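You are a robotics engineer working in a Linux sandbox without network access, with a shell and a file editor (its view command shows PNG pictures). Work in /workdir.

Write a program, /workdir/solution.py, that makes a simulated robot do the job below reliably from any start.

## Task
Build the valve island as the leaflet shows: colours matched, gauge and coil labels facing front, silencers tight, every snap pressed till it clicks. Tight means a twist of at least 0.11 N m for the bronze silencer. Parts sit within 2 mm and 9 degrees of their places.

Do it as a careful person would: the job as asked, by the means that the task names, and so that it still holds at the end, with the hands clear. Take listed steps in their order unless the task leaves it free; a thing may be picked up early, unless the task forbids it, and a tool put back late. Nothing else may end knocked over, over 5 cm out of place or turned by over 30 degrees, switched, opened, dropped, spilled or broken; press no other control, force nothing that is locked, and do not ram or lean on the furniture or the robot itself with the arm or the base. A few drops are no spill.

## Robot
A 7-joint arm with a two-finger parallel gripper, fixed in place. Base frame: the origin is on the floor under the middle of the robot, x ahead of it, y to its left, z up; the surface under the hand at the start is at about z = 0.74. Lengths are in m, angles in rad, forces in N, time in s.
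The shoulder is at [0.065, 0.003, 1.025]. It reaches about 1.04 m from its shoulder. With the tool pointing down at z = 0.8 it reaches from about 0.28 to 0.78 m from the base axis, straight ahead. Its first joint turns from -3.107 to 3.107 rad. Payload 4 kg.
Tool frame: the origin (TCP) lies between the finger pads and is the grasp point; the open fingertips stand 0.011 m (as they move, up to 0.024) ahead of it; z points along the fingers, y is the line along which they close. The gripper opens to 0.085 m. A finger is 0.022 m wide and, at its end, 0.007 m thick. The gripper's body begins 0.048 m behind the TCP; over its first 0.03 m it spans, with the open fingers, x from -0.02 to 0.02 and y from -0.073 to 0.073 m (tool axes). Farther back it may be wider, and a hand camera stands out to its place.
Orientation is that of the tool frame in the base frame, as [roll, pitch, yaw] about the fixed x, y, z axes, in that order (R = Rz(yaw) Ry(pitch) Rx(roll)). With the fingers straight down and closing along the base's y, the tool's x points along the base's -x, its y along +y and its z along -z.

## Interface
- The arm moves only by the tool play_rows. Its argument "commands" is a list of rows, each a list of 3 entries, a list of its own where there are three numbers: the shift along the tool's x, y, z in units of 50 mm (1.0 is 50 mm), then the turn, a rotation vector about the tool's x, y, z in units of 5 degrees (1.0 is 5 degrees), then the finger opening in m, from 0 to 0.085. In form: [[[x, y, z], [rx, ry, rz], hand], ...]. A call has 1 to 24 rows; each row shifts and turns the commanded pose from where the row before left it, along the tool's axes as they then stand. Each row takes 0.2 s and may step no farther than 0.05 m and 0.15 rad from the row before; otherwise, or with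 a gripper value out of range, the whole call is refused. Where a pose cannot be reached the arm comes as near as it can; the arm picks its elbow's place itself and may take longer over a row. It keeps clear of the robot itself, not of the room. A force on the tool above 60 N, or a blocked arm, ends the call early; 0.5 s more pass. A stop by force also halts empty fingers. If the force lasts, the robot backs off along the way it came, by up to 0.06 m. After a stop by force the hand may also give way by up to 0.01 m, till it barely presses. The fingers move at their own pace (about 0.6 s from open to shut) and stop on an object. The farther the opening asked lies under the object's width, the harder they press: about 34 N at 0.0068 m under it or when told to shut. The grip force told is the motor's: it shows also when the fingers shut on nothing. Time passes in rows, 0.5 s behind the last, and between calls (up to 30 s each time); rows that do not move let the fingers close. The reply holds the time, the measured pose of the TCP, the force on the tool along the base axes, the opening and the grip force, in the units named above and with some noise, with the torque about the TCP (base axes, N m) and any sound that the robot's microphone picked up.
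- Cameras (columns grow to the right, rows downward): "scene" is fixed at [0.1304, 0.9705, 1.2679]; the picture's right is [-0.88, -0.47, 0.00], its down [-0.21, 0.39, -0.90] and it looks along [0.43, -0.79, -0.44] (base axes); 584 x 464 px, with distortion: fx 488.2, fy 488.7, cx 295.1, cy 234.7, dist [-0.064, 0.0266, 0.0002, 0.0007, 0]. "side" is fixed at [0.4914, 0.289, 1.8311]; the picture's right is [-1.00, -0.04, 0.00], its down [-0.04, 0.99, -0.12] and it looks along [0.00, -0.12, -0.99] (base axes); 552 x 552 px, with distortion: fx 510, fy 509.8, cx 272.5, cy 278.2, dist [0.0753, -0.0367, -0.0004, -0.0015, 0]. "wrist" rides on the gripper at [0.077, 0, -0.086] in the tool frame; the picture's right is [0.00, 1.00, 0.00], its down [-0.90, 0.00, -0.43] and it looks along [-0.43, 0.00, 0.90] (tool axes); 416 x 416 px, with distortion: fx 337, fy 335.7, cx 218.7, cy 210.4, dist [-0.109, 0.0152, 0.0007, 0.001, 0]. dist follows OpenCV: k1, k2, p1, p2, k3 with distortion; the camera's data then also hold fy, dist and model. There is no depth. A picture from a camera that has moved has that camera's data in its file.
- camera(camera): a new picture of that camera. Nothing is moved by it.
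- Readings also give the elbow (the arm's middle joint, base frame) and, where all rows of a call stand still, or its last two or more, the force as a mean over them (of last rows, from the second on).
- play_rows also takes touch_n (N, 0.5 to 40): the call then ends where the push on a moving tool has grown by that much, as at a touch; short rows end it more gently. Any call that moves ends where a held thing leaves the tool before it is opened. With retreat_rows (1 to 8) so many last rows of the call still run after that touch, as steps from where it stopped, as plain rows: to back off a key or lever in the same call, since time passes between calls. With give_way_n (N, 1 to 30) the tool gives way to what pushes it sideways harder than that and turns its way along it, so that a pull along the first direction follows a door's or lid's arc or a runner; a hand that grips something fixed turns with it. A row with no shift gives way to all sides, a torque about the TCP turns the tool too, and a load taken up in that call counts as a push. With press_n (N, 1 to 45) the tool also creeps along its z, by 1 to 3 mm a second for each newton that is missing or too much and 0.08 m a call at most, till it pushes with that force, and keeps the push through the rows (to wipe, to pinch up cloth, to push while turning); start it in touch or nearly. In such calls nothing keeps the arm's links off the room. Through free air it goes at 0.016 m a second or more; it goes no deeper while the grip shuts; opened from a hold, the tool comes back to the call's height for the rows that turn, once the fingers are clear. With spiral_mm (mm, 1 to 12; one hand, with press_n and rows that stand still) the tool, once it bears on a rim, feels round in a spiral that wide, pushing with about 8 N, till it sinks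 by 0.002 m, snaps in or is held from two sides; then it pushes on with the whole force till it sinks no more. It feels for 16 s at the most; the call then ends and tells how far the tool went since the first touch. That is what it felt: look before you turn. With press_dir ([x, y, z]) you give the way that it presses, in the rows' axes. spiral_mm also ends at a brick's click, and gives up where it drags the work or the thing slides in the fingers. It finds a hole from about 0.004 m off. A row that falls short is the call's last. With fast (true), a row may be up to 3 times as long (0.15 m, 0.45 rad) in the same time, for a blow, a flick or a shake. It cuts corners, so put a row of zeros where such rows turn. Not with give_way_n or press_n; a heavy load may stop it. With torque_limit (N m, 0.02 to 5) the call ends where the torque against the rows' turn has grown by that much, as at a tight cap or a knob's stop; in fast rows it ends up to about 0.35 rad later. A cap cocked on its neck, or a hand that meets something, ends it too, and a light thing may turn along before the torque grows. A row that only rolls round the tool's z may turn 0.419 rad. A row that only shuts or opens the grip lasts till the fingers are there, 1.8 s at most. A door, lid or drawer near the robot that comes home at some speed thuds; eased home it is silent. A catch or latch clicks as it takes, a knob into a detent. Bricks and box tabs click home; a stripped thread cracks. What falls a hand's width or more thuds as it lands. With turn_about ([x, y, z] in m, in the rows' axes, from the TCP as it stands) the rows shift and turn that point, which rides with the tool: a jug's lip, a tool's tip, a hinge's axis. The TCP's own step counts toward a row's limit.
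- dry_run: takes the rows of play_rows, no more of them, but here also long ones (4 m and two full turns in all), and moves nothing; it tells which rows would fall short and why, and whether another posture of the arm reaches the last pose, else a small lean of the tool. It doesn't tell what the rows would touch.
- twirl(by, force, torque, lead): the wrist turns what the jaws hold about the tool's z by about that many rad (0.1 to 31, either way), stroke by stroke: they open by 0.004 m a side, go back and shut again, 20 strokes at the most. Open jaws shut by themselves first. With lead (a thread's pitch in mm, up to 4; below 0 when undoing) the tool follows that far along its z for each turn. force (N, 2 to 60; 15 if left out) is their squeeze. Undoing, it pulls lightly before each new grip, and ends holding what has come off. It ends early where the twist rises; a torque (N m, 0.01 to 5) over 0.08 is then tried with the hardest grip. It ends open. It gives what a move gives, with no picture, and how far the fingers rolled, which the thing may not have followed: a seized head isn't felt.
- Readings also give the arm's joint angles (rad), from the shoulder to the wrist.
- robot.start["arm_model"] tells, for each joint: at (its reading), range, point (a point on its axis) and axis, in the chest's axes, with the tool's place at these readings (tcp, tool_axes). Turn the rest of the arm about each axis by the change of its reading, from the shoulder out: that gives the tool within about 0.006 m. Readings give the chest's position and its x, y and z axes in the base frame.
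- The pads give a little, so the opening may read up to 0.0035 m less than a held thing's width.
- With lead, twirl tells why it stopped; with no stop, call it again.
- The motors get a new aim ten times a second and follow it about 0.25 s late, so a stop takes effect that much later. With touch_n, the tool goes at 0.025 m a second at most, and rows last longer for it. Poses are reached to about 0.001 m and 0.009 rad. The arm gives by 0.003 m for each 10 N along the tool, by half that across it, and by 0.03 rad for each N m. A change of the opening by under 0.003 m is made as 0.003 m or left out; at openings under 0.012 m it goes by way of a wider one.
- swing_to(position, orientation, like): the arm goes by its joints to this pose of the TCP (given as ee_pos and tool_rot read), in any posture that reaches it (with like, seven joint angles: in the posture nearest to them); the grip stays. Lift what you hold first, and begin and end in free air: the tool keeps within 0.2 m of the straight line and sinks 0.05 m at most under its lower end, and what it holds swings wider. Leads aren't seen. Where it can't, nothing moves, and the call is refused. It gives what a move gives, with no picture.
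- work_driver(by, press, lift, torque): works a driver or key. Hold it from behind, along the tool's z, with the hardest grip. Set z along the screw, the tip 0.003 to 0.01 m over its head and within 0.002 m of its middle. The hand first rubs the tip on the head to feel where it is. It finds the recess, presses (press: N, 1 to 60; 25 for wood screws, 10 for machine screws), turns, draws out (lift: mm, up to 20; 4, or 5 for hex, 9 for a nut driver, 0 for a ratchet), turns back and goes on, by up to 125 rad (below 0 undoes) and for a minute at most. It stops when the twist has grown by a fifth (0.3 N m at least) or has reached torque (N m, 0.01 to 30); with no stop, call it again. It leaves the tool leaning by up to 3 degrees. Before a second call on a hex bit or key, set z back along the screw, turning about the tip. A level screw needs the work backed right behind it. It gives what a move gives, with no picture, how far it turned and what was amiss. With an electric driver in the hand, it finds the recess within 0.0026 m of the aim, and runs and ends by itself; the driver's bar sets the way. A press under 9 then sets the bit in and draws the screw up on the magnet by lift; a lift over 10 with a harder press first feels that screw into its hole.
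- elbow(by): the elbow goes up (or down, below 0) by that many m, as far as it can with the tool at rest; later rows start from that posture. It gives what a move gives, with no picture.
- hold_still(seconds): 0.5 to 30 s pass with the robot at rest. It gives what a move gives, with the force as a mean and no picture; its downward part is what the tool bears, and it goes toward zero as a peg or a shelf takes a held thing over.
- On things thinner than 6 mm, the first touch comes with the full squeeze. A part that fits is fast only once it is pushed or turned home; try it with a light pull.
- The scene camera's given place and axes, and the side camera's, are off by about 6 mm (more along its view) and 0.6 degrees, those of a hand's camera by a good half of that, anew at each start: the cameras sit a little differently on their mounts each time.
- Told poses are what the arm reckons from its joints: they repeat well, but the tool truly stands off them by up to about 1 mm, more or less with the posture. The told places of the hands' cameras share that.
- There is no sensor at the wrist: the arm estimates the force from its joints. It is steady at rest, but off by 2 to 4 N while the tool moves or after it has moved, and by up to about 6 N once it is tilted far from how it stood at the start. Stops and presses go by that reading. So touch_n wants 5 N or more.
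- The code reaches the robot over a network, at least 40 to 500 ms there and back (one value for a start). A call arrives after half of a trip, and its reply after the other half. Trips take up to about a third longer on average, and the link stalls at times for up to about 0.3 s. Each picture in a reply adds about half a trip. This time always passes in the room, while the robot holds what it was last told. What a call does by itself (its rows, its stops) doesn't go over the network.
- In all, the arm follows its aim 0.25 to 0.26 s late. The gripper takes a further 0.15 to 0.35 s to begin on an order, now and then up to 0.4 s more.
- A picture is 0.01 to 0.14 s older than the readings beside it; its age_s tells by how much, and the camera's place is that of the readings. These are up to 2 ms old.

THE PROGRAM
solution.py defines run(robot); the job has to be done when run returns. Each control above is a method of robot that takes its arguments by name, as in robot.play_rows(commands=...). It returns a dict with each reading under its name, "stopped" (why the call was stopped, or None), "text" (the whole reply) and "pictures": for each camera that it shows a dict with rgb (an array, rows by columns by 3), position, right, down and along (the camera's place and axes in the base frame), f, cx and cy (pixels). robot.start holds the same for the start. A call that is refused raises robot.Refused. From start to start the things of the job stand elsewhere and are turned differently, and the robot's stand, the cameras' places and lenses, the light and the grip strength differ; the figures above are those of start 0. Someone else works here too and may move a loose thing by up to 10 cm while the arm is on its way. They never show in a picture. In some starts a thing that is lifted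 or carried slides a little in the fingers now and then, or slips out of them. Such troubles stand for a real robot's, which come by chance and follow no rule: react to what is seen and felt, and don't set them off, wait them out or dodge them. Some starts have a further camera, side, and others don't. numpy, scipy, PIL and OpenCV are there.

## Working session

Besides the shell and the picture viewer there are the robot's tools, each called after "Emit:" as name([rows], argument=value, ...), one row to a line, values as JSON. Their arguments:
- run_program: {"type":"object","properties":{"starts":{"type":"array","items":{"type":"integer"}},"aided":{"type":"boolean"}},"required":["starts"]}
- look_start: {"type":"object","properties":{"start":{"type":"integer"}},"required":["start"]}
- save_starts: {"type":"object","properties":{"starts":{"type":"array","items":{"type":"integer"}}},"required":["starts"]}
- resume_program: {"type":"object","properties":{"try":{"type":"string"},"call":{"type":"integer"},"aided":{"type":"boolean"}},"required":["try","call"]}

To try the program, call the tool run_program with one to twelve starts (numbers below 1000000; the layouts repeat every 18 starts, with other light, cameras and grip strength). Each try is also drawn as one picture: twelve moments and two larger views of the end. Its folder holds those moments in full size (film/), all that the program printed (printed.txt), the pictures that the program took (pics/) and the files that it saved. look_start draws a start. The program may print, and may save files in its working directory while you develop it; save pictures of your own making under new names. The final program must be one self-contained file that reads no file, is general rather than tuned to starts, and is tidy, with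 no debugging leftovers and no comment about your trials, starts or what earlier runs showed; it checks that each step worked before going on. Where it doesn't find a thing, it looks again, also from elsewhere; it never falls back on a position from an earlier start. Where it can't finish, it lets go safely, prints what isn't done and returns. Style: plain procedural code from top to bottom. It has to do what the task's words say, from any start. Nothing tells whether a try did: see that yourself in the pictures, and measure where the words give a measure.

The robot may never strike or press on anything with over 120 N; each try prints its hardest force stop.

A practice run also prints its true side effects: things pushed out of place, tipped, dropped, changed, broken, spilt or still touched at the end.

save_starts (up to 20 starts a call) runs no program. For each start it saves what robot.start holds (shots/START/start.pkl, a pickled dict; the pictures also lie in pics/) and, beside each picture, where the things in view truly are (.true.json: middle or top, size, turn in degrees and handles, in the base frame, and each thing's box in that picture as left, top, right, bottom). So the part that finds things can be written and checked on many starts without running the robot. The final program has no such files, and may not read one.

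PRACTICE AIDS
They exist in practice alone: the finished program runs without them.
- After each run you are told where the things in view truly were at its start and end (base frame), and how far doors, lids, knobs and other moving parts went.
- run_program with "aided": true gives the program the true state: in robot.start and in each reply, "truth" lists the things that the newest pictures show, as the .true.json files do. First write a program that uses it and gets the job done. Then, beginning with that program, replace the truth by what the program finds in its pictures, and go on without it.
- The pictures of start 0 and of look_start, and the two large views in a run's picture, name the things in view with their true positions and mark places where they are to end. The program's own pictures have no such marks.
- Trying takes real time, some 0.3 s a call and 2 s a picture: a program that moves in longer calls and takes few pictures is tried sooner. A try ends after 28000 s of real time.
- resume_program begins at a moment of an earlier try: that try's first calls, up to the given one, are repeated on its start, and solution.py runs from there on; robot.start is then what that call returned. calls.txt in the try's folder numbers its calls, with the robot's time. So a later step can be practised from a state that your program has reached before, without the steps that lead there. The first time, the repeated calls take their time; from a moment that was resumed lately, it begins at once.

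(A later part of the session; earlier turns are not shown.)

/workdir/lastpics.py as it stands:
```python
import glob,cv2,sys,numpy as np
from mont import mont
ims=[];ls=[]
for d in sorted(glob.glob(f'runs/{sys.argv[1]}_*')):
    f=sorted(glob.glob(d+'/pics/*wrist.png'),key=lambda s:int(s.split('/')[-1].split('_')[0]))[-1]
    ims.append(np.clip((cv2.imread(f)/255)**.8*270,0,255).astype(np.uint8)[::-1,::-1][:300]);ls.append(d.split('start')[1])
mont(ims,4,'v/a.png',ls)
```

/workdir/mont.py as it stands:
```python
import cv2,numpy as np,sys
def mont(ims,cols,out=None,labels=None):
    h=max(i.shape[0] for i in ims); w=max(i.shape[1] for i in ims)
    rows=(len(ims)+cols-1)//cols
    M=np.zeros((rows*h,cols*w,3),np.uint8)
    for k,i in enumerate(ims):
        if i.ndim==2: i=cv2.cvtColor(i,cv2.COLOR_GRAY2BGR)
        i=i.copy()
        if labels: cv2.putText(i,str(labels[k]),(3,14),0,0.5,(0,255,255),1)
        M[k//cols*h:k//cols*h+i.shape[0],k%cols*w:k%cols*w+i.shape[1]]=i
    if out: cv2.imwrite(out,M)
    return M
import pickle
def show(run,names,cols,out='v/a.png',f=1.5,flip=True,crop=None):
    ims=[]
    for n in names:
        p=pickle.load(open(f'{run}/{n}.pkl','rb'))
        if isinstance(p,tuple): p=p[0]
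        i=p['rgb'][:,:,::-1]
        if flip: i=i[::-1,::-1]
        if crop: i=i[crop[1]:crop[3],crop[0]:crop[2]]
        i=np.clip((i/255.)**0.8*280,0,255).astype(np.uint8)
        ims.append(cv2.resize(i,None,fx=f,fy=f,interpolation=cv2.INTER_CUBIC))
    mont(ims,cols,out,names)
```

Emit:
run_program(starts=[60012,60013,60014,60015,60016,60017,135791,246802,357913,468024,579135,680246])

```text
start 60012: the program ran to its end; ended at 1097 s after 535 calls; force stops 0; side effects: none; picture: runs/052_start60012/film.png
truly, at the start (base frame, m): black solenoid coil middle [0.391, 0.455, 0.754], turned -109.0 degrees; black solenoid coil middle [0.444, 0.389, 0.754], turned -49.0 degrees; black solenoid coil middle [0.481, -0.001, 0.754], turned -113.0 degrees; black solenoid coil middle [0.444, -0.078, 0.754], turned -105.0 degrees; red clamp valve middle [0.643, 0.539, 0.769], turned -82.0 degrees; red coil cap middle [0.459, 0.339, 0.747], turned -64.0 degrees; yellow clamp valve middle [0.627, 0.482, 0.769], turned -76.0 degrees; yellow coil cap middle [0.696, 0.155, 0.747], turned 97.0 degrees; green clamp valve middle [0.62, 0.028, 0.769], turned -81.0 degrees; green coil cap middle [0.505, 0.124, 0.747], turned -114.0 degrees; blue clamp valve middle [0.619, -0.047, 0.769], turned -85.0 degrees; blue coil cap middle [0.42, 0.086, 0.747], turned 138.0 degrees; black blanking plate middle [0.644, -0.137, 0.748], turned 174.0 degrees; bronze silencer middle [0.715, 0.48, 0.78], turned -90.0 degrees; bronze silencer middle [0.715, 0.42, 0.78], turned -90.0 degrees; pressure gauge middle [0.715, 0.02, 0.781], turned -90.0 degrees
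truly, at the end (base frame, m): black solenoid coil middle [0.566, 0.296, 0.808], turned -90.0 degrees; black solenoid coil middle [0.566, 0.342, 0.808], turned -90.0 degrees; black solenoid coil middle [0.566, 0.25, 0.808], turned -90.0 degrees; black solenoid coil middle [0.566, 0.158, 0.808], turned -90.0 degrees; red clamp valve middle [0.585, 0.342, 0.8], turned -90.0 degrees; red coil cap middle [0.571, 0.342, 0.829], turned -79.0 degrees; yellow clamp valve middle [0.585, 0.296, 0.8], turned -91.0 degrees; yellow coil cap middle [0.571, 0.296, 0.829], turned 97.0 degrees; green clamp valve middle [0.585, 0.25, 0.8], turned -90.0 degrees; green coil cap middle [0.571, 0.25, 0.829], turned -95.0 degrees; blue clamp valve middle [0.585, 0.158, 0.8], turned -90.0 degrees; blue coil cap middle [0.571, 0.158, 0.829], turned 137.0 degrees; black blanking plate middle [0.585, 0.204, 0.779], turned -90.0 degrees; bronze silencer middle [0.563, 0.396, 0.787], turned -124.0 degrees; bronze silencer middle [0.609, 0.396, 0.787], turned -88.0 degrees; pressure gauge middle [0.607, 0.104, 0.787], turned -90.0 degrees
The valve island is built.

start 60013: the program ran to its end; ended at 1188 s after 555 calls; force stops 0; side effects: none; picture: runs/052_start60013/film.png
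truly, at the start (base frame, m): black solenoid coil middle [0.472, 0.323, 0.754], turned -122.0 degrees; black solenoid coil middle [0.53, 0.312, 0.754], turned -126.0 degrees; black solenoid coil middle [0.479, -0.025, 0.754], turned -71.0 degrees; black solenoid coil middle [0.516, -0.115, 0.754], turned -98.0 degrees; red clamp valve middle [0.714, 0.491, 0.769], turned -93.0 degrees; red coil cap middle [0.515, 0.217, 0.747], turned 133.0 degrees; yellow clamp valve middle [0.653, 0.401, 0.769], turned -111.0 degrees; yellow coil cap middle [0.724, 0.1, 0.747], turned 52.0 degrees; green clamp valve middle [0.673, -0.097, 0.769], turned -96.0 degrees; green coil cap middle [0.734, 0.144, 0.747], turned 16.0 degrees; blue clamp valve middle [0.633, -0.187, 0.769], turned -81.0 degrees; blue coil cap middle [0.485, 0.537, 0.747], turned -82.0 degrees; black blanking plate middle [0.637, -0.255, 0.748], turned -5.0 degrees; bronze silencer middle [0.765, 0.38, 0.78], turned -90.0 degrees; bronze silencer middle [0.765, 0.32, 0.78], turned -90.0 degrees; pressure gauge middle [0.765, -0.08, 0.781], turned -90.0 degrees
truly, at the end (base frame, m): black solenoid coil middle [0.616, 0.196, 0.808], turned -90.0 degrees; black solenoid coil middle [0.616, 0.242, 0.808], turned -90.0 degrees; black solenoid coil middle [0.616, 0.15, 0.808], turned -90.0 degrees; black solenoid coil middle [0.616, 0.057, 0.808], turned -90.0 degrees; red clamp valve middle [0.635, 0.242, 0.8], turned -90.0 degrees; red coil cap middle [0.621, 0.242, 0.829], turned 144.0 degrees; yellow clamp valve middle [0.635, 0.196, 0.8], turned -90.0 degrees; yellow coil cap middle [0.621, 0.196, 0.829], turned 51.0 degrees; green clamp valve middle [0.635, 0.15, 0.8], turned -90.0 degrees; green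 coil cap middle [0.621, 0.15, 0.829], turned 17.0 degrees; blue clamp valve middle [0.635, 0.058, 0.8], turned -90.0 degrees; blue coil cap middle [0.621, 0.058, 0.829], turned -125.0 degrees; black blanking plate middle [0.635, 0.104, 0.779], turned -91.0 degrees; bronze silencer middle [0.613, 0.296, 0.787], turned -118.0 degrees; bronze silencer middle [0.659, 0.296, 0.787], turned -86.0 degrees; pressure gauge middle [0.657, 0.004, 0.787], turned -90.0 degrees
Coil on the red valve: it slipped out of the fingers.
The valve island is built.

start 60014: the program ran to its end; ended at 1113 s after 576 calls; force stops 0; side effects: none; picture: runs/052_start60014/film.png
truly, at the start (base frame, m): black solenoid coil middle [0.591, 0.394, 0.754], turned -66.0 degrees; black solenoid coil middle [0.473, 0.343, 0.754], turned -90.0 degrees; black solenoid coil middle [0.54, -0.048, 0.754], turned -101.0 degrees; black solenoid coil middle [0.455, -0.13, 0.754], turned -107.0 degrees; red clamp valve middle [0.809, 0.388, 0.769], turned -105.0 degrees; red coil cap middle [0.717, 0.207, 0.747], turned 91.0 degrees; yellow clamp valve middle [0.665, 0.34, 0.769], turned -99.0 degrees; yellow coil cap middle [0.569, 0.121, 0.747], turned -82.0 degrees; green clamp valve middle [0.645, -0.135, 0.754], turned -172.0 degrees; green coil cap middle [0.479, -0.264, 0.747], turned 91.0 degrees; blue clamp valve middle [0.759, -0.209, 0.769], turned -119.0 degrees; blue coil cap middle [0.712, -0.039, 0.747], turned 62.0 degrees; black blanking plate middle [0.652, -0.321, 0.748], turned -161.0 degrees; bronze silencer middle [0.765, 0.33, 0.78], turned -90.0 degrees; bronze silencer middle [0.765, 0.27, 0.78], turned -90.0 degrees; pressure gauge middle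 [0.765, -0.13, 0.781], turned -90.0 degrees
truly, at the end (base frame, m): black solenoid coil middle [0.616, 0.192, 0.808], turned -90.0 degrees; black solenoid coil middle [0.616, 0.008, 0.808], turned -91.0 degrees; black solenoid coil middle [0.616, 0.146, 0.808], turned -90.0 degrees; black solenoid coil middle [0.616, 0.1, 0.808], turned -90.0 degrees; red clamp valve middle [0.635, 0.192, 0.8], turned -90.0 degrees; red coil cap middle [0.621, 0.192, 0.829], turned 88.0 degrees; yellow clamp valve middle [0.635, 0.146, 0.8], turned -90.0 degrees; yellow coil cap middle [0.621, 0.146, 0.829], turned -64.0 degrees; green clamp valve middle [0.635, 0.1, 0.8], turned -90.0 degrees; green coil cap middle [0.621, 0.1, 0.829], turned 136.0 degrees; blue clamp valve middle [0.635, 0.008, 0.8], turned -90.0 degrees; blue coil cap middle [0.621, 0.008, 0.829], turned 61.0 degrees; black blanking plate middle [0.635, 0.054, 0.779], turned -90.0 degrees; bronze silencer middle [0.613, 0.246, 0.787], turned -50.0 degrees; bronze silencer middle [0.659, 0.246, 0.787], turned -94.0 degrees; pressure gauge middle [0.657, -0.046, 0.787], turned -90.0 degrees
The valve island is built.

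start 60015: the program ran to its end; ended at 1072 s after 519 calls; force stops 0; side effects: none; picture: runs/052_start60015/film.png
truly, at the start (base frame, m): black solenoid coil middle [0.439, 0.508, 0.754], turned -87.0 degrees; black solenoid coil middle [0.39, 0.408, 0.754], turned -108.0 degrees; black solenoid coil middle [0.424, 0.026, 0.754], turned -110.0 degrees; black solenoid coil middle [0.516, -0.096, 0.754], turned -82.0 degrees; red clamp valve middle [0.582, 0.591, 0.769], turned -94.0 degrees; red coil cap middle [0.418, -0.045, 0.747], turned -148.0 degrees; yellow clamp valve middle [0.623, 0.479, 0.769], turned -105.0 degrees; yellow coil cap middle [0.498, 0.16, 0.747], turned 48.0 degrees; green clamp valve middle [0.621, 0.002, 0.769], turned -95.0 degrees; green coil cap middle [0.709, -0.099, 0.747], turned 46.0 degrees; blue clamp valve middle [0.607, -0.092, 0.769], turned -80.0 degrees; blue coil cap middle [0.686, 0.187, 0.747], turned -155.0 degrees; black blanking plate middle [0.511, -0.163, 0.748], turned 21.0 degrees; bronze silencer middle [0.715, 0.48, 0.78], turned -90.0 degrees; bronze silencer middle [0.715, 0.42, 0.78], turned -90.0 degrees; pressure gauge middle [0.715, 0.02, 0.781], turned -90.0 degrees
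truly, at the end (base frame, m): black solenoid coil middle [0.567, 0.296, 0.808], turned -90.0 degrees; black solenoid coil middle [0.566, 0.342, 0.808], turned -90.0 degrees; black solenoid coil middle [0.566, 0.25, 0.808], turned -90.0 degrees; black solenoid coil middle [0.566, 0.158, 0.808], turned -90.0 degrees; red clamp valve middle [0.585, 0.342, 0.8], turned -90.0 degrees; red coil cap middle [0.571, 0.342, 0.829], turned -105.0 degrees; yellow clamp valve middle [0.585, 0.296, 0.8], turned -90.0 degrees; yellow coil cap middle [0.571, 0.296, 0.829], turned 60.0 degrees; green clamp valve middle [0.585, 0.25, 0.8], turned -90.0 degrees; green coil cap middle [0.571, 0.25, 0.829], turned 90.0 degrees; blue clamp valve middle [0.585, 0.158, 0.8], turned -90.0 degrees; blue coil cap middle [0.571, 0.158, 0.829], turned -153.0 degrees; black blanking plate middle [0.585, 0.204, 0.779], turned -90.0 degrees; bronze silencer middle [0.563, 0.396, 0.787], turned -121.0 degrees; bronze silencer middle [0.609, 0.396, 0.787], turned -89.0 degrees; pressure gauge middle [0.607, 0.104, 0.787], turned -90.0 degrees
Push-in fitting: the fingers did not shut on it.
The valve island is built.

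start 60016: the program ran to its end; ended at 1147 s after 554 calls; force stops 0; side effects: none; picture: runs/052_start60016/film.png
truly, at the start (base frame, m): black solenoid coil middle [0.476, 0.501, 0.754], turned -84.0 degrees; black solenoid coil middle [0.39, 0.327, 0.754], turned -69.0 degrees; black solenoid coil middle [0.467, 0.037, 0.754], turned -88.0 degrees; black solenoid coil middle [0.392, 0.012, 0.754], turned -110.0 degrees; red clamp valve middle [0.694, 0.525, 0.769], turned -90.0 degrees; red coil cap middle [0.725, -0.113, 0.747], turned 106.0 degrees; yellow clamp valve middle [0.617, 0.441, 0.769], turned -99.0 degrees; yellow coil cap middle [0.503, 0.316, 0.747], turned -123.0 degrees; green clamp valve middle [0.619, -0.05, 0.769], turned -87.0 degrees; green coil cap middle [0.499, 0.146, 0.747], turned -67.0 degrees; blue clamp valve middle [0.612, -0.104, 0.769], turned -107.0 degrees; blue coil cap middle [0.526, -0.03, 0.747], turned -106.0 degrees; black blanking plate middle [0.72, -0.171, 0.748], turned 112.0 degrees; bronze silencer middle [0.715, 0.43, 0.78], turned -90.0 degrees; bronze silencer middle [0.715, 0.37, 0.78], turned -90.0 degrees; pressure gauge middle [0.715, -0.03, 0.781], turned -90.0 degrees
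truly, at the end (base frame, m): black solenoid coil middle [0.566, 0.108, 0.808], turned -90.0 degrees; black solenoid coil middle [0.566, 0.292, 0.808], turned -90.0 degrees; black solenoid coil middle [0.566, 0.246, 0.808], turned -90.0 degrees; black solenoid coil middle [0.566, 0.2, 0.808], turned -90.0 degrees; red clamp valve middle [0.585, 0.292, 0.8], turned -90.0 degrees; red coil cap middle [0.571, 0.292, 0.829], turned 140.0 degrees; yellow clamp valve middle [0.585, 0.246, 0.8], turned -90.0 degrees; yellow coil cap middle [0.571, 0.246, 0.829], turned -122.0 degrees; green clamp valve middle [0.585, 0.2, 0.8], turned -90.0 degrees; green coil cap middle [0.571, 0.2, 0.829], turned -68.0 degrees; blue clamp valve middle [0.585, 0.108, 0.8], turned -90.0 degrees; blue coil cap middle [0.571, 0.108, 0.829], turned -91.0 degrees; black blanking plate middle [0.585, 0.154, 0.779], turned -90.0 degrees; bronze silencer middle [0.563, 0.346, 0.787], turned -64.0 degrees; bronze silencer middle [0.609, 0.346, 0.787], turned -87.0 degrees; pressure gauge middle [0.607, 0.054, 0.787], turned -91.0 degrees
The valve island is built.

start 60017: the program ran to its end; ended at 1058 s after 534 calls; force stops 0; side effects: none; picture: runs/052_start60017/film.png
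truly, at the start (base frame, m): black solenoid coil middle [0.521, 0.419, 0.754], turned -51.0 degrees; black solenoid coil middle [0.459, 0.21, 0.754], turned -87.0 degrees; black solenoid coil middle [0.397, -0.103, 0.754], turned -125.0 degrees; black solenoid coil middle [0.512, -0.211, 0.754], turned -73.0 degrees; red clamp valve middle [0.638, 0.417, 0.754], turned -40.0 degrees; red coil cap middle [0.494, 0.269, 0.747], turned 160.0 degrees; yellow clamp valve middle [0.62, 0.335, 0.769], turned -91.0 degrees; yellow coil cap middle [0.447, 0.346, 0.747], turned -6.0 degrees; green clamp valve middle [0.616, -0.143, 0.769], turned -115.0 degrees; green coil cap middle [0.665, 0.29, 0.747], turned 98.0 degrees; blue clamp valve middle [0.604, -0.202, 0.769], turned -90.0 degrees; blue coil cap middle [0.707, 0.141, 0.747], turned 99.0 degrees; black blanking plate middle [0.599, -0.39, 0.748], turned 128.0 degrees; bronze silencer middle [0.715, 0.33, 0.78], turned -90.0 degrees; bronze silencer middle [0.715, 0.27, 0.78], turned -90.0 degrees; pressure gauge middle [0.715, -0.13, 0.781], turned -90.0 degrees
truly, at the end (base frame, m): black solenoid coil middle [0.566, 0.146, 0.808], turned -90.0 degrees; black solenoid coil middle [0.566, 0.192, 0.808], turned -90.0 degrees; black solenoid coil middle [0.566, 0.1, 0.808], turned -90.0 degrees; black solenoid coil middle [0.566, 0.008, 0.808], turned -90.0 degrees; red clamp valve middle [0.585, 0.192, 0.8], turned -90.0 degrees; red coil cap middle [0.571, 0.192, 0.829], turned 144.0 degrees; yellow clamp valve middle [0.585, 0.146, 0.8], turned -90.0 degrees; yellow coil cap middle [0.571, 0.146, 0.829], turned -34.0 degrees; green clamp valve middle [0.585, 0.1, 0.8], turned -90.0 degrees; green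 coil cap middle [0.571, 0.1, 0.829], turned 83.0 degrees; blue clamp valve middle [0.585, 0.008, 0.8], turned -90.0 degrees; blue coil cap middle [0.571, 0.008, 0.829], turned 80.0 degrees; black blanking plate middle [0.585, 0.054, 0.779], turned -90.0 degrees; bronze silencer middle [0.563, 0.246, 0.787], turned -56.0 degrees; bronze silencer middle [0.609, 0.246, 0.787], turned -82.0 degrees; pressure gauge middle [0.607, -0.046, 0.787], turned -90.0 degrees
The valve island is built.

start 135791: the program ran to its end; ended at 1036 s after 544 calls; force stops 0; side effects: none; picture: runs/052_start135791/film.png
truly, at the start (base frame, m): black solenoid coil middle [0.439, 0.492, 0.754], turned -117.0 degrees; black solenoid coil middle [0.387, 0.381, 0.754], turned -97.0 degrees; black solenoid coil middle [0.488, -0.053, 0.754], turned -123.0 degrees; black solenoid coil middle [0.487, 0.004, 0.754], turned -165.0 degrees; red clamp valve middle [0.597, 0.536, 0.769], turned -99.0 degrees; red coil cap middle [0.673, 0.178, 0.747], turned 159.0 degrees; yellow clamp valve middle [0.631, 0.458, 0.754], turned 73.0 degrees; yellow coil cap middle [0.667, 0.276, 0.747], turned 107.0 degrees; green clamp valve middle [0.633, -0.029, 0.769], turned -90.0 degrees; green coil cap middle [0.307, 0.306, 0.747], turned 66.0 degrees; blue clamp valve middle [0.641, -0.11, 0.769], turned -120.0 degrees; blue coil cap middle [0.382, 0.208, 0.747], turned 39.0 degrees; black blanking plate middle [0.657, 0.061, 0.748], turned -167.0 degrees; bronze silencer middle [0.715, 0.43, 0.78], turned -90.0 degrees; bronze silencer middle [0.715, 0.37, 0.78], turned -90.0 degrees; pressure gauge middle [0.715, -0.03, 0.781], turned -90.0 degrees
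truly, at the end (base frame, m): black solenoid coil middle [0.566, 0.108, 0.808], turned -90.0 degrees; black solenoid coil middle [0.566, 0.292, 0.808], turned -90.0 degrees; black solenoid coil middle [0.566, 0.2, 0.808], turned -90.0 degrees; black solenoid coil middle [0.566, 0.246, 0.808], turned -90.0 degrees; red clamp valve middle [0.585, 0.292, 0.8], turned -90.0 degrees; red coil cap middle [0.571, 0.292, 0.829], turned 176.0 degrees; yellow clamp valve middle [0.585, 0.246, 0.8], turned -90.0 degrees; yellow coil cap middle [0.571, 0.246, 0.829], turned 109.0 degrees; green clamp valve middle [0.585, 0.2, 0.8], turned -90.0 degrees; green coil cap middle [0.571, 0.2, 0.829], turned 36.0 degrees; blue clamp valve middle [0.585, 0.108, 0.8], turned -90.0 degrees; blue coil cap middle [0.571, 0.108, 0.829], turned 25.0 degrees; black blanking plate middle [0.585, 0.154, 0.779], turned -90.0 degrees; bronze silencer middle [0.563, 0.346, 0.787], turned -47.0 degrees; bronze silencer middle [0.609, 0.346, 0.787], turned -91.0 degrees; pressure gauge middle [0.607, 0.054, 0.787], turned -90.0 degrees
The valve island is built.

start 246802: the program ran to its end; ended at 1281 s after 674 calls; force stops 0; side effects: none; picture: runs/052_start246802/film.png
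truly, at the start (base frame, m): black solenoid coil middle [0.476, 0.501, 0.754], turned -84.0 degrees; black solenoid coil middle [0.39, 0.327, 0.754], turned -69.0 degrees; black solenoid coil middle [0.467, 0.037, 0.754], turned -88.0 degrees; black solenoid coil middle [0.392, 0.012, 0.754], turned -110.0 degrees; red clamp valve middle [0.694, 0.525, 0.769], turned -90.0 degrees; red coil cap middle [0.725, -0.113, 0.747], turned 106.0 degrees; yellow clamp valve middle [0.617, 0.441, 0.769], turned -99.0 degrees; yellow coil cap middle [0.503, 0.316, 0.747], turned -123.0 degrees; green clamp valve middle [0.619, -0.05, 0.769], turned -87.0 degrees; green coil cap middle [0.499, 0.146, 0.747], turned -67.0 degrees; blue clamp valve middle [0.612, -0.104, 0.769], turned -107.0 degrees; blue coil cap middle [0.526, -0.03, 0.747], turned -106.0 degrees; black blanking plate middle [0.72, -0.171, 0.748], turned 112.0 degrees; bronze silencer middle [0.715, 0.43, 0.78], turned -90.0 degrees; bronze silencer middle [0.715, 0.37, 0.78], turned -90.0 degrees; pressure gauge middle [0.715, -0.03, 0.781], turned -90.0 degrees
truly, at the end (base frame, m): black solenoid coil middle [0.566, 0.108, 0.808], turned -90.0 degrees; black solenoid coil middle [0.567, 0.292, 0.808], turned -90.0 degrees; black solenoid coil middle [0.566, 0.246, 0.808], turned -90.0 degrees; black solenoid coil middle [0.566, 0.2, 0.808], turned -90.0 degrees; red clamp valve middle [0.585, 0.292, 0.8], turned -90.0 degrees; red coil cap middle [0.571, 0.292, 0.829], turned 136.0 degrees; yellow clamp valve middle [0.585, 0.246, 0.8], turned -90.0 degrees; yellow coil cap middle [0.571, 0.246, 0.829], turned -121.0 degrees; green clamp valve middle [0.585, 0.2, 0.8], turned -90.0 degrees;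 green coil cap middle [0.571, 0.2, 0.829], turned -67.0 degrees; blue clamp valve middle [0.585, 0.108, 0.8], turned -90.0 degrees; blue coil cap middle [0.571, 0.108, 0.829], turned -90.0 degrees; black blanking plate middle [0.585, 0.154, 0.779], turned -90.0 degrees; bronze silencer middle [0.563, 0.346, 0.787], turned -68.0 degrees; bronze silencer middle [0.609, 0.346, 0.787], turned -82.0 degrees; pressure gauge middle [0.607, 0.054, 0.787], turned -89.0 degrees
Gauge: it slipped out of the fingers.
Gauge: it did not go into its seat.
The valve island is built.

start 357913: the program ran to its end; ended at 1036 s after 510 calls; force stops 0; side effects: none; picture: runs/052_start357913/film.png
truly, at the start (base frame, m): black solenoid coil middle [0.472, 0.323, 0.754], turned -122.0 degrees; black solenoid coil middle [0.53, 0.312, 0.754], turned -126.0 degrees; black solenoid coil middle [0.479, -0.025, 0.754], turned -71.0 degrees; black solenoid coil middle [0.516, -0.115, 0.754], turned -98.0 degrees; red clamp valve middle [0.714, 0.491, 0.769], turned -93.0 degrees; red coil cap middle [0.515, 0.217, 0.747], turned 133.0 degrees; yellow clamp valve middle [0.653, 0.401, 0.769], turned -111.0 degrees; yellow coil cap middle [0.724, 0.1, 0.747], turned 52.0 degrees; green clamp valve middle [0.673, -0.097, 0.769], turned -96.0 degrees; green coil cap middle [0.734, 0.144, 0.747], turned 16.0 degrees; blue clamp valve middle [0.633, -0.187, 0.769], turned -81.0 degrees; blue coil cap middle [0.485, 0.537, 0.747], turned -82.0 degrees; black blanking plate middle [0.637, -0.255, 0.748], turned -5.0 degrees; bronze silencer middle [0.765, 0.38, 0.78], turned -90.0 degrees; bronze silencer middle [0.765, 0.32, 0.78], turned -90.0 degrees;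 pressure gauge middle [0.765, -0.08, 0.781], turned -90.0 degrees
truly, at the end (base frame, m): black solenoid coil middle [0.616, 0.196, 0.808], turned -90.0 degrees; black solenoid coil middle [0.616, 0.242, 0.808], turned -90.0 degrees; black solenoid coil middle [0.616, 0.15, 0.808], turned -90.0 degrees; black solenoid coil middle [0.616, 0.058, 0.808], turned -90.0 degrees; red clamp valve middle [0.635, 0.242, 0.8], turned -90.0 degrees; red coil cap middle [0.621, 0.242, 0.829], turned 133.0 degrees; yellow clamp valve middle [0.635, 0.196, 0.8], turned -90.0 degrees; yellow coil cap middle [0.621, 0.196, 0.829], turned 50.0 degrees; green clamp valve middle [0.635, 0.15, 0.8], turned -90.0 degrees; green coil cap middle [0.621, 0.15, 0.829], turned 18.0 degrees; blue clamp valve middle [0.635, 0.058, 0.8], turned -90.0 degrees; blue coil cap middle [0.621, 0.058, 0.829], turned -125.0 degrees; black blanking plate middle [0.635, 0.104, 0.779], turned -90.0 degrees; bronze silencer middle [0.613, 0.296, 0.787], turned -114.0 degrees; bronze silencer middle [0.659, 0.296, 0.787], turned -77.0 degrees; pressure gauge middle [0.657, 0.004, 0.787], turned -90.0 degrees
The valve island is built.

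start 468024: the program ran to its end; ended at 1299 s after 568 calls; force stops 0; side effects: none; picture: runs/052_start468024/film.png
truly, at the start (base frame, m): black solenoid coil middle [0.4, 0.46, 0.754], turned -81.0 degrees; black solenoid coil middle [0.406, 0.323, 0.754], turned -87.0 degrees; black solenoid coil middle [0.48, -0.061, 0.754], turned -65.0 degrees; black solenoid coil middle [0.53, -0.206, 0.754], turned -94.0 degrees; red clamp valve middle [0.644, 0.487, 0.754], turned -88.0 degrees; red coil cap middle [0.717, 0.228, 0.747], turned -49.0 degrees; yellow clamp valve middle [0.604, 0.391, 0.769], turned -75.0 degrees; yellow coil cap middle [0.487, 0.26, 0.747], turned -123.0 degrees; green clamp valve middle [0.636, -0.084, 0.754], turned 142.0 degrees; green coil cap middle [0.72, -0.187, 0.747], turned 165.0 degrees; blue clamp valve middle [0.631, -0.16, 0.769], turned -102.0 degrees; blue coil cap middle [0.418, 0.051, 0.747], turned 101.0 degrees; black blanking plate middle [0.698, 0.07, 0.748], turned -87.0 degrees; bronze silencer middle [0.715, 0.38, 0.78], turned -90.0 degrees; bronze silencer middle [0.715, 0.32, 0.78], turned -90.0 degrees; pressure gauge middle [0.715, -0.08, 0.781], turned -90.0 degrees
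truly, at the end (base frame, m): black solenoid coil middle [0.566, 0.15, 0.808], turned -90.0 degrees; black solenoid coil middle [0.566, 0.242, 0.808], turned -90.0 degrees; black solenoid coil middle [0.566, 0.196, 0.808], turned -90.0 degrees; black solenoid coil middle [0.566, 0.058, 0.808], turned -90.0 degrees; red clamp valve middle [0.585, 0.242, 0.8], turned -90.0 degrees; red coil cap middle [0.571, 0.242, 0.829], turned -34.0 degrees; yellow clamp valve middle [0.585, 0.196, 0.8], turned -90.0 degrees; yellow coil cap middle [0.571, 0.196, 0.829], turned -138.0 degrees; green clamp valve middle [0.585, 0.15, 0.8], turned -90.0 degrees; green coil cap middle [0.571, 0.15, 0.829], turned -164.0 degrees; blue clamp valve middle [0.585, 0.058, 0.8], turned -90.0 degrees; blue coil cap middle [0.571, 0.058, 0.829], turned 86.0 degrees; black blanking plate middle [0.585, 0.104, 0.779], turned -90.0 degrees; bronze silencer middle [0.563, 0.296, 0.787], turned -53.0 degrees; bronze silencer middle [0.609, 0.296, 0.787], turned -77.0 degrees; pressure gauge middle [0.607, 0.004, 0.787], turned -90.0 degrees
The valve island is built.

start 579135: the program ran to its end; ended at 1009 s after 527 calls; force stops 0; side effects: none; picture: runs/052_start579135/film.png
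truly, at the start (base frame, m): black solenoid coil middle [0.439, 0.508, 0.754], turned -87.0 degrees; black solenoid coil middle [0.39, 0.408, 0.754], turned -108.0 degrees; black solenoid coil middle [0.424, 0.026, 0.754], turned -110.0 degrees; black solenoid coil middle [0.516, -0.096, 0.754], turned -82.0 degrees; red clamp valve middle [0.582, 0.591, 0.769], turned -94.0 degrees; red coil cap middle [0.418, -0.045, 0.747], turned -148.0 degrees; yellow clamp valve middle [0.623, 0.479, 0.769], turned -105.0 degrees; yellow coil cap middle [0.498, 0.16, 0.747], turned 48.0 degrees; green clamp valve middle [0.621, 0.002, 0.769], turned -95.0 degrees; green coil cap middle [0.709, -0.099, 0.747], turned 46.0 degrees; blue clamp valve middle [0.607, -0.092, 0.769], turned -80.0 degrees; blue coil cap middle [0.686, 0.187, 0.747], turned -155.0 degrees; black blanking plate middle [0.511, -0.163, 0.748], turned 21.0 degrees; bronze silencer middle [0.715, 0.48, 0.78], turned -90.0 degrees; bronze silencer middle [0.715, 0.42, 0.78], turned -90.0 degrees; pressure gauge middle [0.715, 0.02, 0.781], turned -90.0 degrees
truly, at the end (base frame, m): black solenoid coil middle [0.567, 0.296, 0.808], turned -90.0 degrees; black solenoid coil middle [0.566, 0.342, 0.808], turned -90.0 degrees; black solenoid coil middle [0.566, 0.25, 0.808], turned -90.0 degrees; black solenoid coil middle [0.566, 0.158, 0.808], turned -89.0 degrees; red clamp valve middle [0.585, 0.342, 0.8], turned -90.0 degrees; red coil cap middle [0.571, 0.342, 0.829], turned -105.0 degrees; yellow clamp valve middle [0.585, 0.296, 0.8], turned -90.0 degrees; yellow coil cap middle [0.571, 0.296, 0.829], turned 63.0 degrees; green clamp valve middle [0.585, 0.25, 0.8], turned -90.0 degrees;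 green coil cap middle [0.571, 0.25, 0.829], turned 78.0 degrees; blue clamp valve middle [0.585, 0.158, 0.8], turned -90.0 degrees; blue coil cap middle [0.571, 0.158, 0.829], turned -152.0 degrees; black blanking plate middle [0.585, 0.204, 0.779], turned -90.0 degrees; bronze silencer middle [0.563, 0.396, 0.787], turned -125.0 degrees; bronze silencer middle [0.609, 0.396, 0.787], turned -91.0 degrees; pressure gauge middle [0.607, 0.104, 0.787], turned -90.0 degrees
The valve island is built.

start 680246: the program ran to its end; ended at 1009 s after 524 calls; force stops 0; side effects: none; picture: runs/052_start680246/film.png
truly, at the start (base frame, m): black solenoid coil middle [0.5, 0.546, 0.754], turned -49.0 degrees; black solenoid coil middle [0.472, 0.435, 0.754], turned -55.0 degrees; black solenoid coil middle [0.495, 0.024, 0.754], turned -70.0 degrees; black solenoid coil middle [0.412, 0.022, 0.754], turned -100.0 degrees; red clamp valve middle [0.648, 0.567, 0.769], turned -99.0 degrees; red coil cap middle [0.46, 0.358, 0.747], turned 9.0 degrees; yellow clamp valve middle [0.599, 0.482, 0.769], turned -110.0 degrees; yellow coil cap middle [0.417, 0.214, 0.747], turned -92.0 degrees; green clamp valve middle [0.691, 0.15, 0.769], turned -53.0 degrees; green coil cap middle [0.378, 0.173, 0.747], turned 90.0 degrees; blue clamp valve middle [0.588, 0.013, 0.769], turned -80.0 degrees; blue coil cap middle [0.378, 0.092, 0.747], turned -92.0 degrees; black blanking plate middle [0.724, -0.115, 0.748], turned -174.0 degrees; bronze silencer middle [0.715, 0.48, 0.78], turned -90.0 degrees; bronze silencer middle [0.715, 0.42, 0.78], turned -90.0 degrees; pressure gauge middle [0.715, 0.02, 0.781], turned -90.0 degrees
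truly, at the end (base frame, m): black solenoid coil middle [0.567, 0.296, 0.808], turned -90.0 degrees; black solenoid coil middle [0.567, 0.342, 0.808], turned -90.0 degrees; black solenoid coil middle [0.566, 0.25, 0.808], turned -90.0 degrees; black solenoid coil middle [0.566, 0.158, 0.808], turned -90.0 degrees; red clamp valve middle [0.585, 0.342, 0.8], turned -90.0 degrees; red coil cap middle [0.571, 0.342, 0.829], turned -5.0 degrees; yellow clamp valve middle [0.585, 0.296, 0.8], turned -90.0 degrees; yellow coil cap middle [0.571, 0.296, 0.829], turned -90.0 degrees; green clamp valve middle [0.585, 0.25, 0.8], turned -90.0 degrees; green coil cap middle [0.571, 0.25, 0.829], turned 90.0 degrees; blue clamp valve middle [0.585, 0.158, 0.8], turned -90.0 degrees; blue coil cap middle [0.571, 0.158, 0.829], turned -91.0 degrees; black blanking plate middle [0.585, 0.204, 0.779], turned -90.0 degrees; bronze silencer middle [0.563, 0.396, 0.787], turned -119.0 degrees; bronze silencer middle [0.609, 0.396, 0.787], turned -88.0 degrees; pressure gauge middle [0.607, 0.104, 0.787], turned -90.0 degrees
The valve island is built.
```

```bash
cd /workdir && python lastpics.py 052; cat runs/05[02]_*/printed.txt | sed 's/^[^:]*: //' | sort | uniq -c; grep -l slipped runs/05[02]_*/printed.txt | wc -l; for d in runs/05[02]_*; do cmp -s $d/solution.py solution.py || echo differs $d; done; md5sum solution.py cand_050_final.py
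```

```text
     24 The valve island is built.
      1 it did not go into its seat.
      1 it had shifted in the fingers.
      2 it may have come loose.
     10 it slipped out of the fingers.
      2 the fingers did not shut on it.
      2 the fingers met something on the way down.
7
5f64f47b56ef80c8721b8c4aadd92d20  solution.py
5f64f47b56ef80c8721b8c4aadd92d20  cand_050_final.py
```

View /workdir/v/a.png

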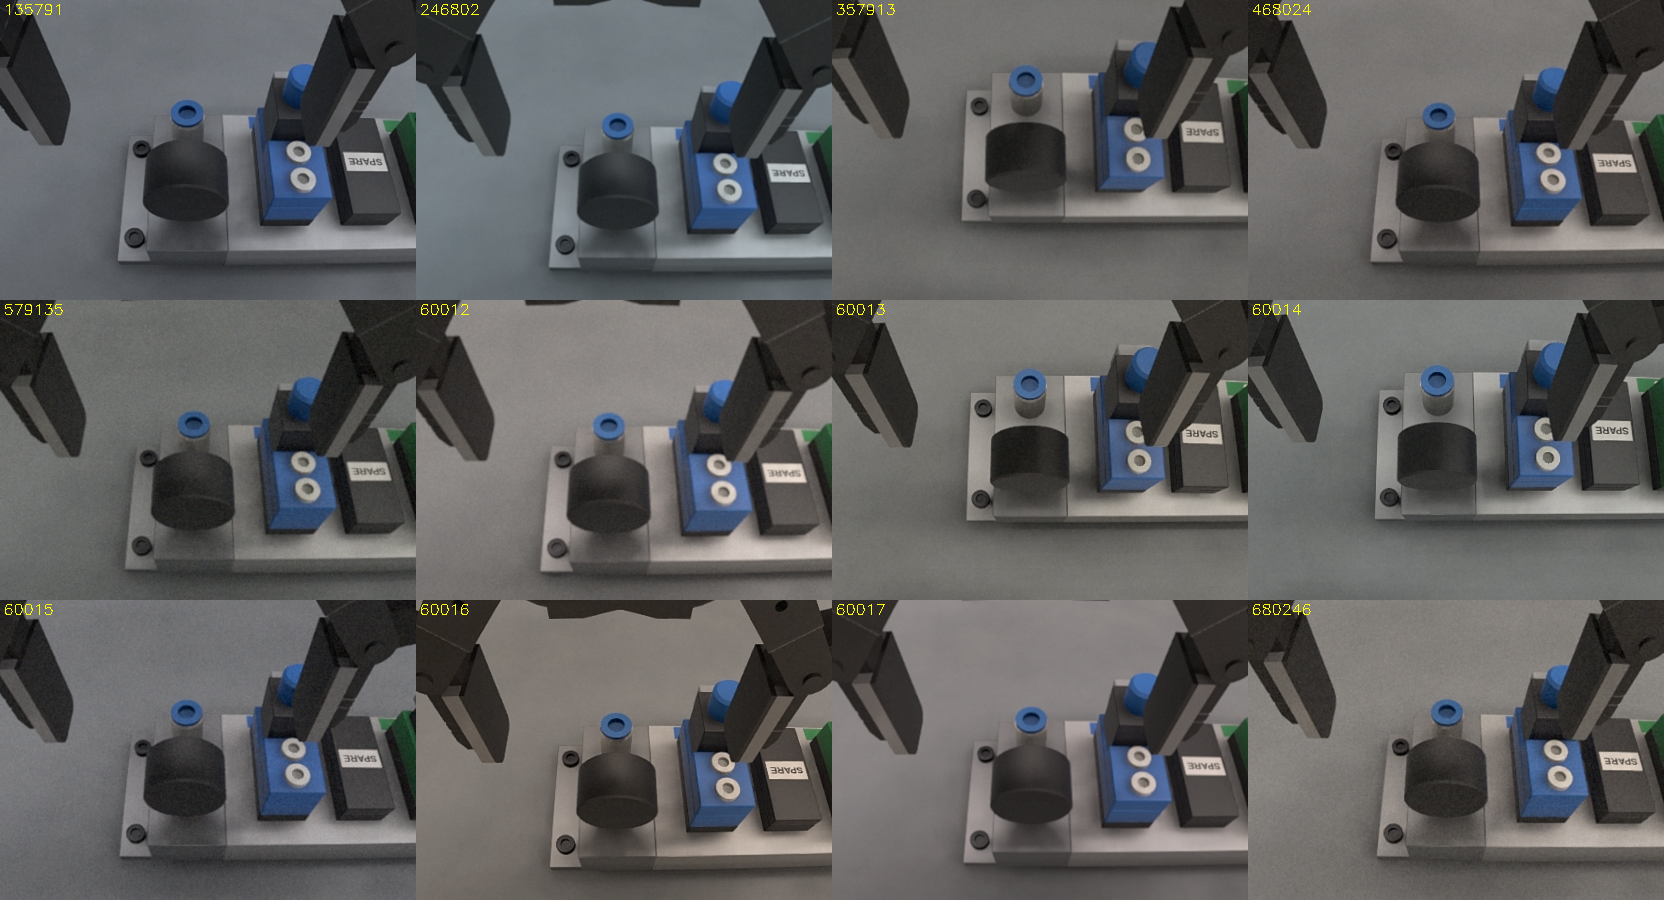

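View /workdir/runs/052_start246802/film.png

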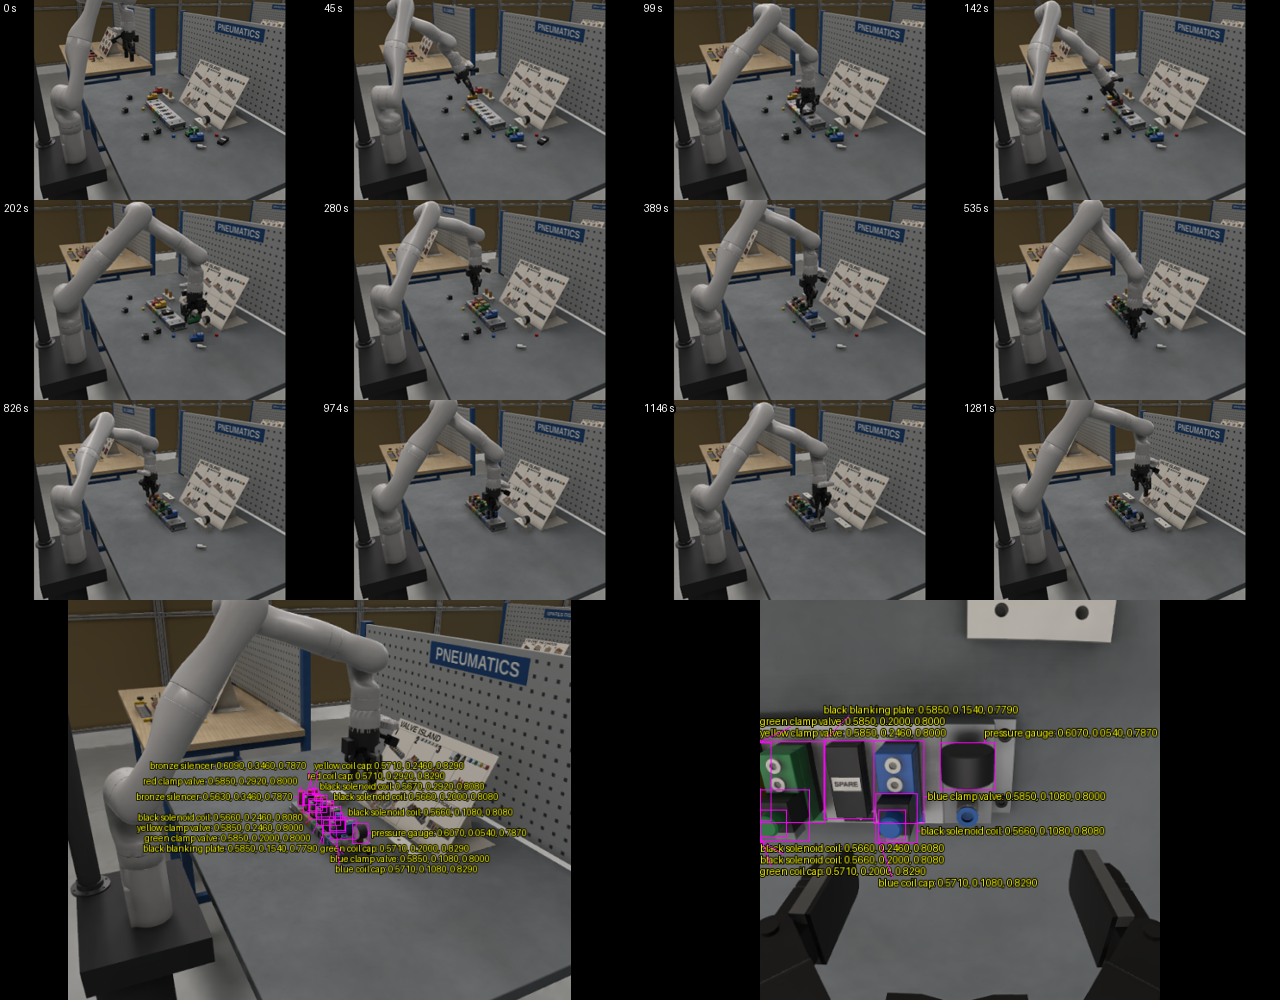

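```bash
cd /workdir && grep -n "^import\|^from\|__import__\|open(\|imread\|imwrite\|np.load\|truth\|sleep" solution.py; python - <<'E'
import ast,re,tokenize,io
s=open('solution.py').read(); t=ast.parse(s)
texts=[ast.get_docstring(n) for n in ast.walk(t) if isinstance(n,(ast.Module,ast.FunctionDef,ast.ClassDef)) and ast.get_docstring(n)]
texts+=[k.string for k in tokenize.generate_tokens(io.StringIO(s).readline) if k.type==tokenize.COMMENT]
print([x for x in texts if re.search(r'\b(starts?|runs?|trials?|earlier|debug|test|todo)\b',x,re.I)])
names=[n.name for n in t.body if isinstance(n,ast.FunctionDef)]
print('unused',[n for n in names if len(re.findall(r'\b'+n+r'\b',s))<2],'dups',len(names)-len(set(names)))
E
grep -n "print(" solution.py; md5sum solution.py
```

```text
10:from itertools import product
12:import cv2
13:import numpy as np
14:from scipy.spatial.transform import Rotation
['Feels for the hole with the held part; returns whether it sank.\n\nA search that runs out leaves the arm aiming to one side, and a stop by touch brings its aim back to the tool.']
unused ['run'] dups 0
614:            print(f"A swing was refused: {refusal}.")
1832:            print(f"While getting clear: {trouble}.")
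1847:            print(f"{seat['name'].capitalize()}: {trouble}.")
1851:                print(f"{touched['name'].capitalize()}: it may have come loose.")
1866:        print(f"Stopped: {trouble}.")
1869:    print(f"Not done: {', '.join(undone)}." if undone else "The valve island is built.")
5f64f47b56ef80c8721b8c4aadd92d20  solution.py
```

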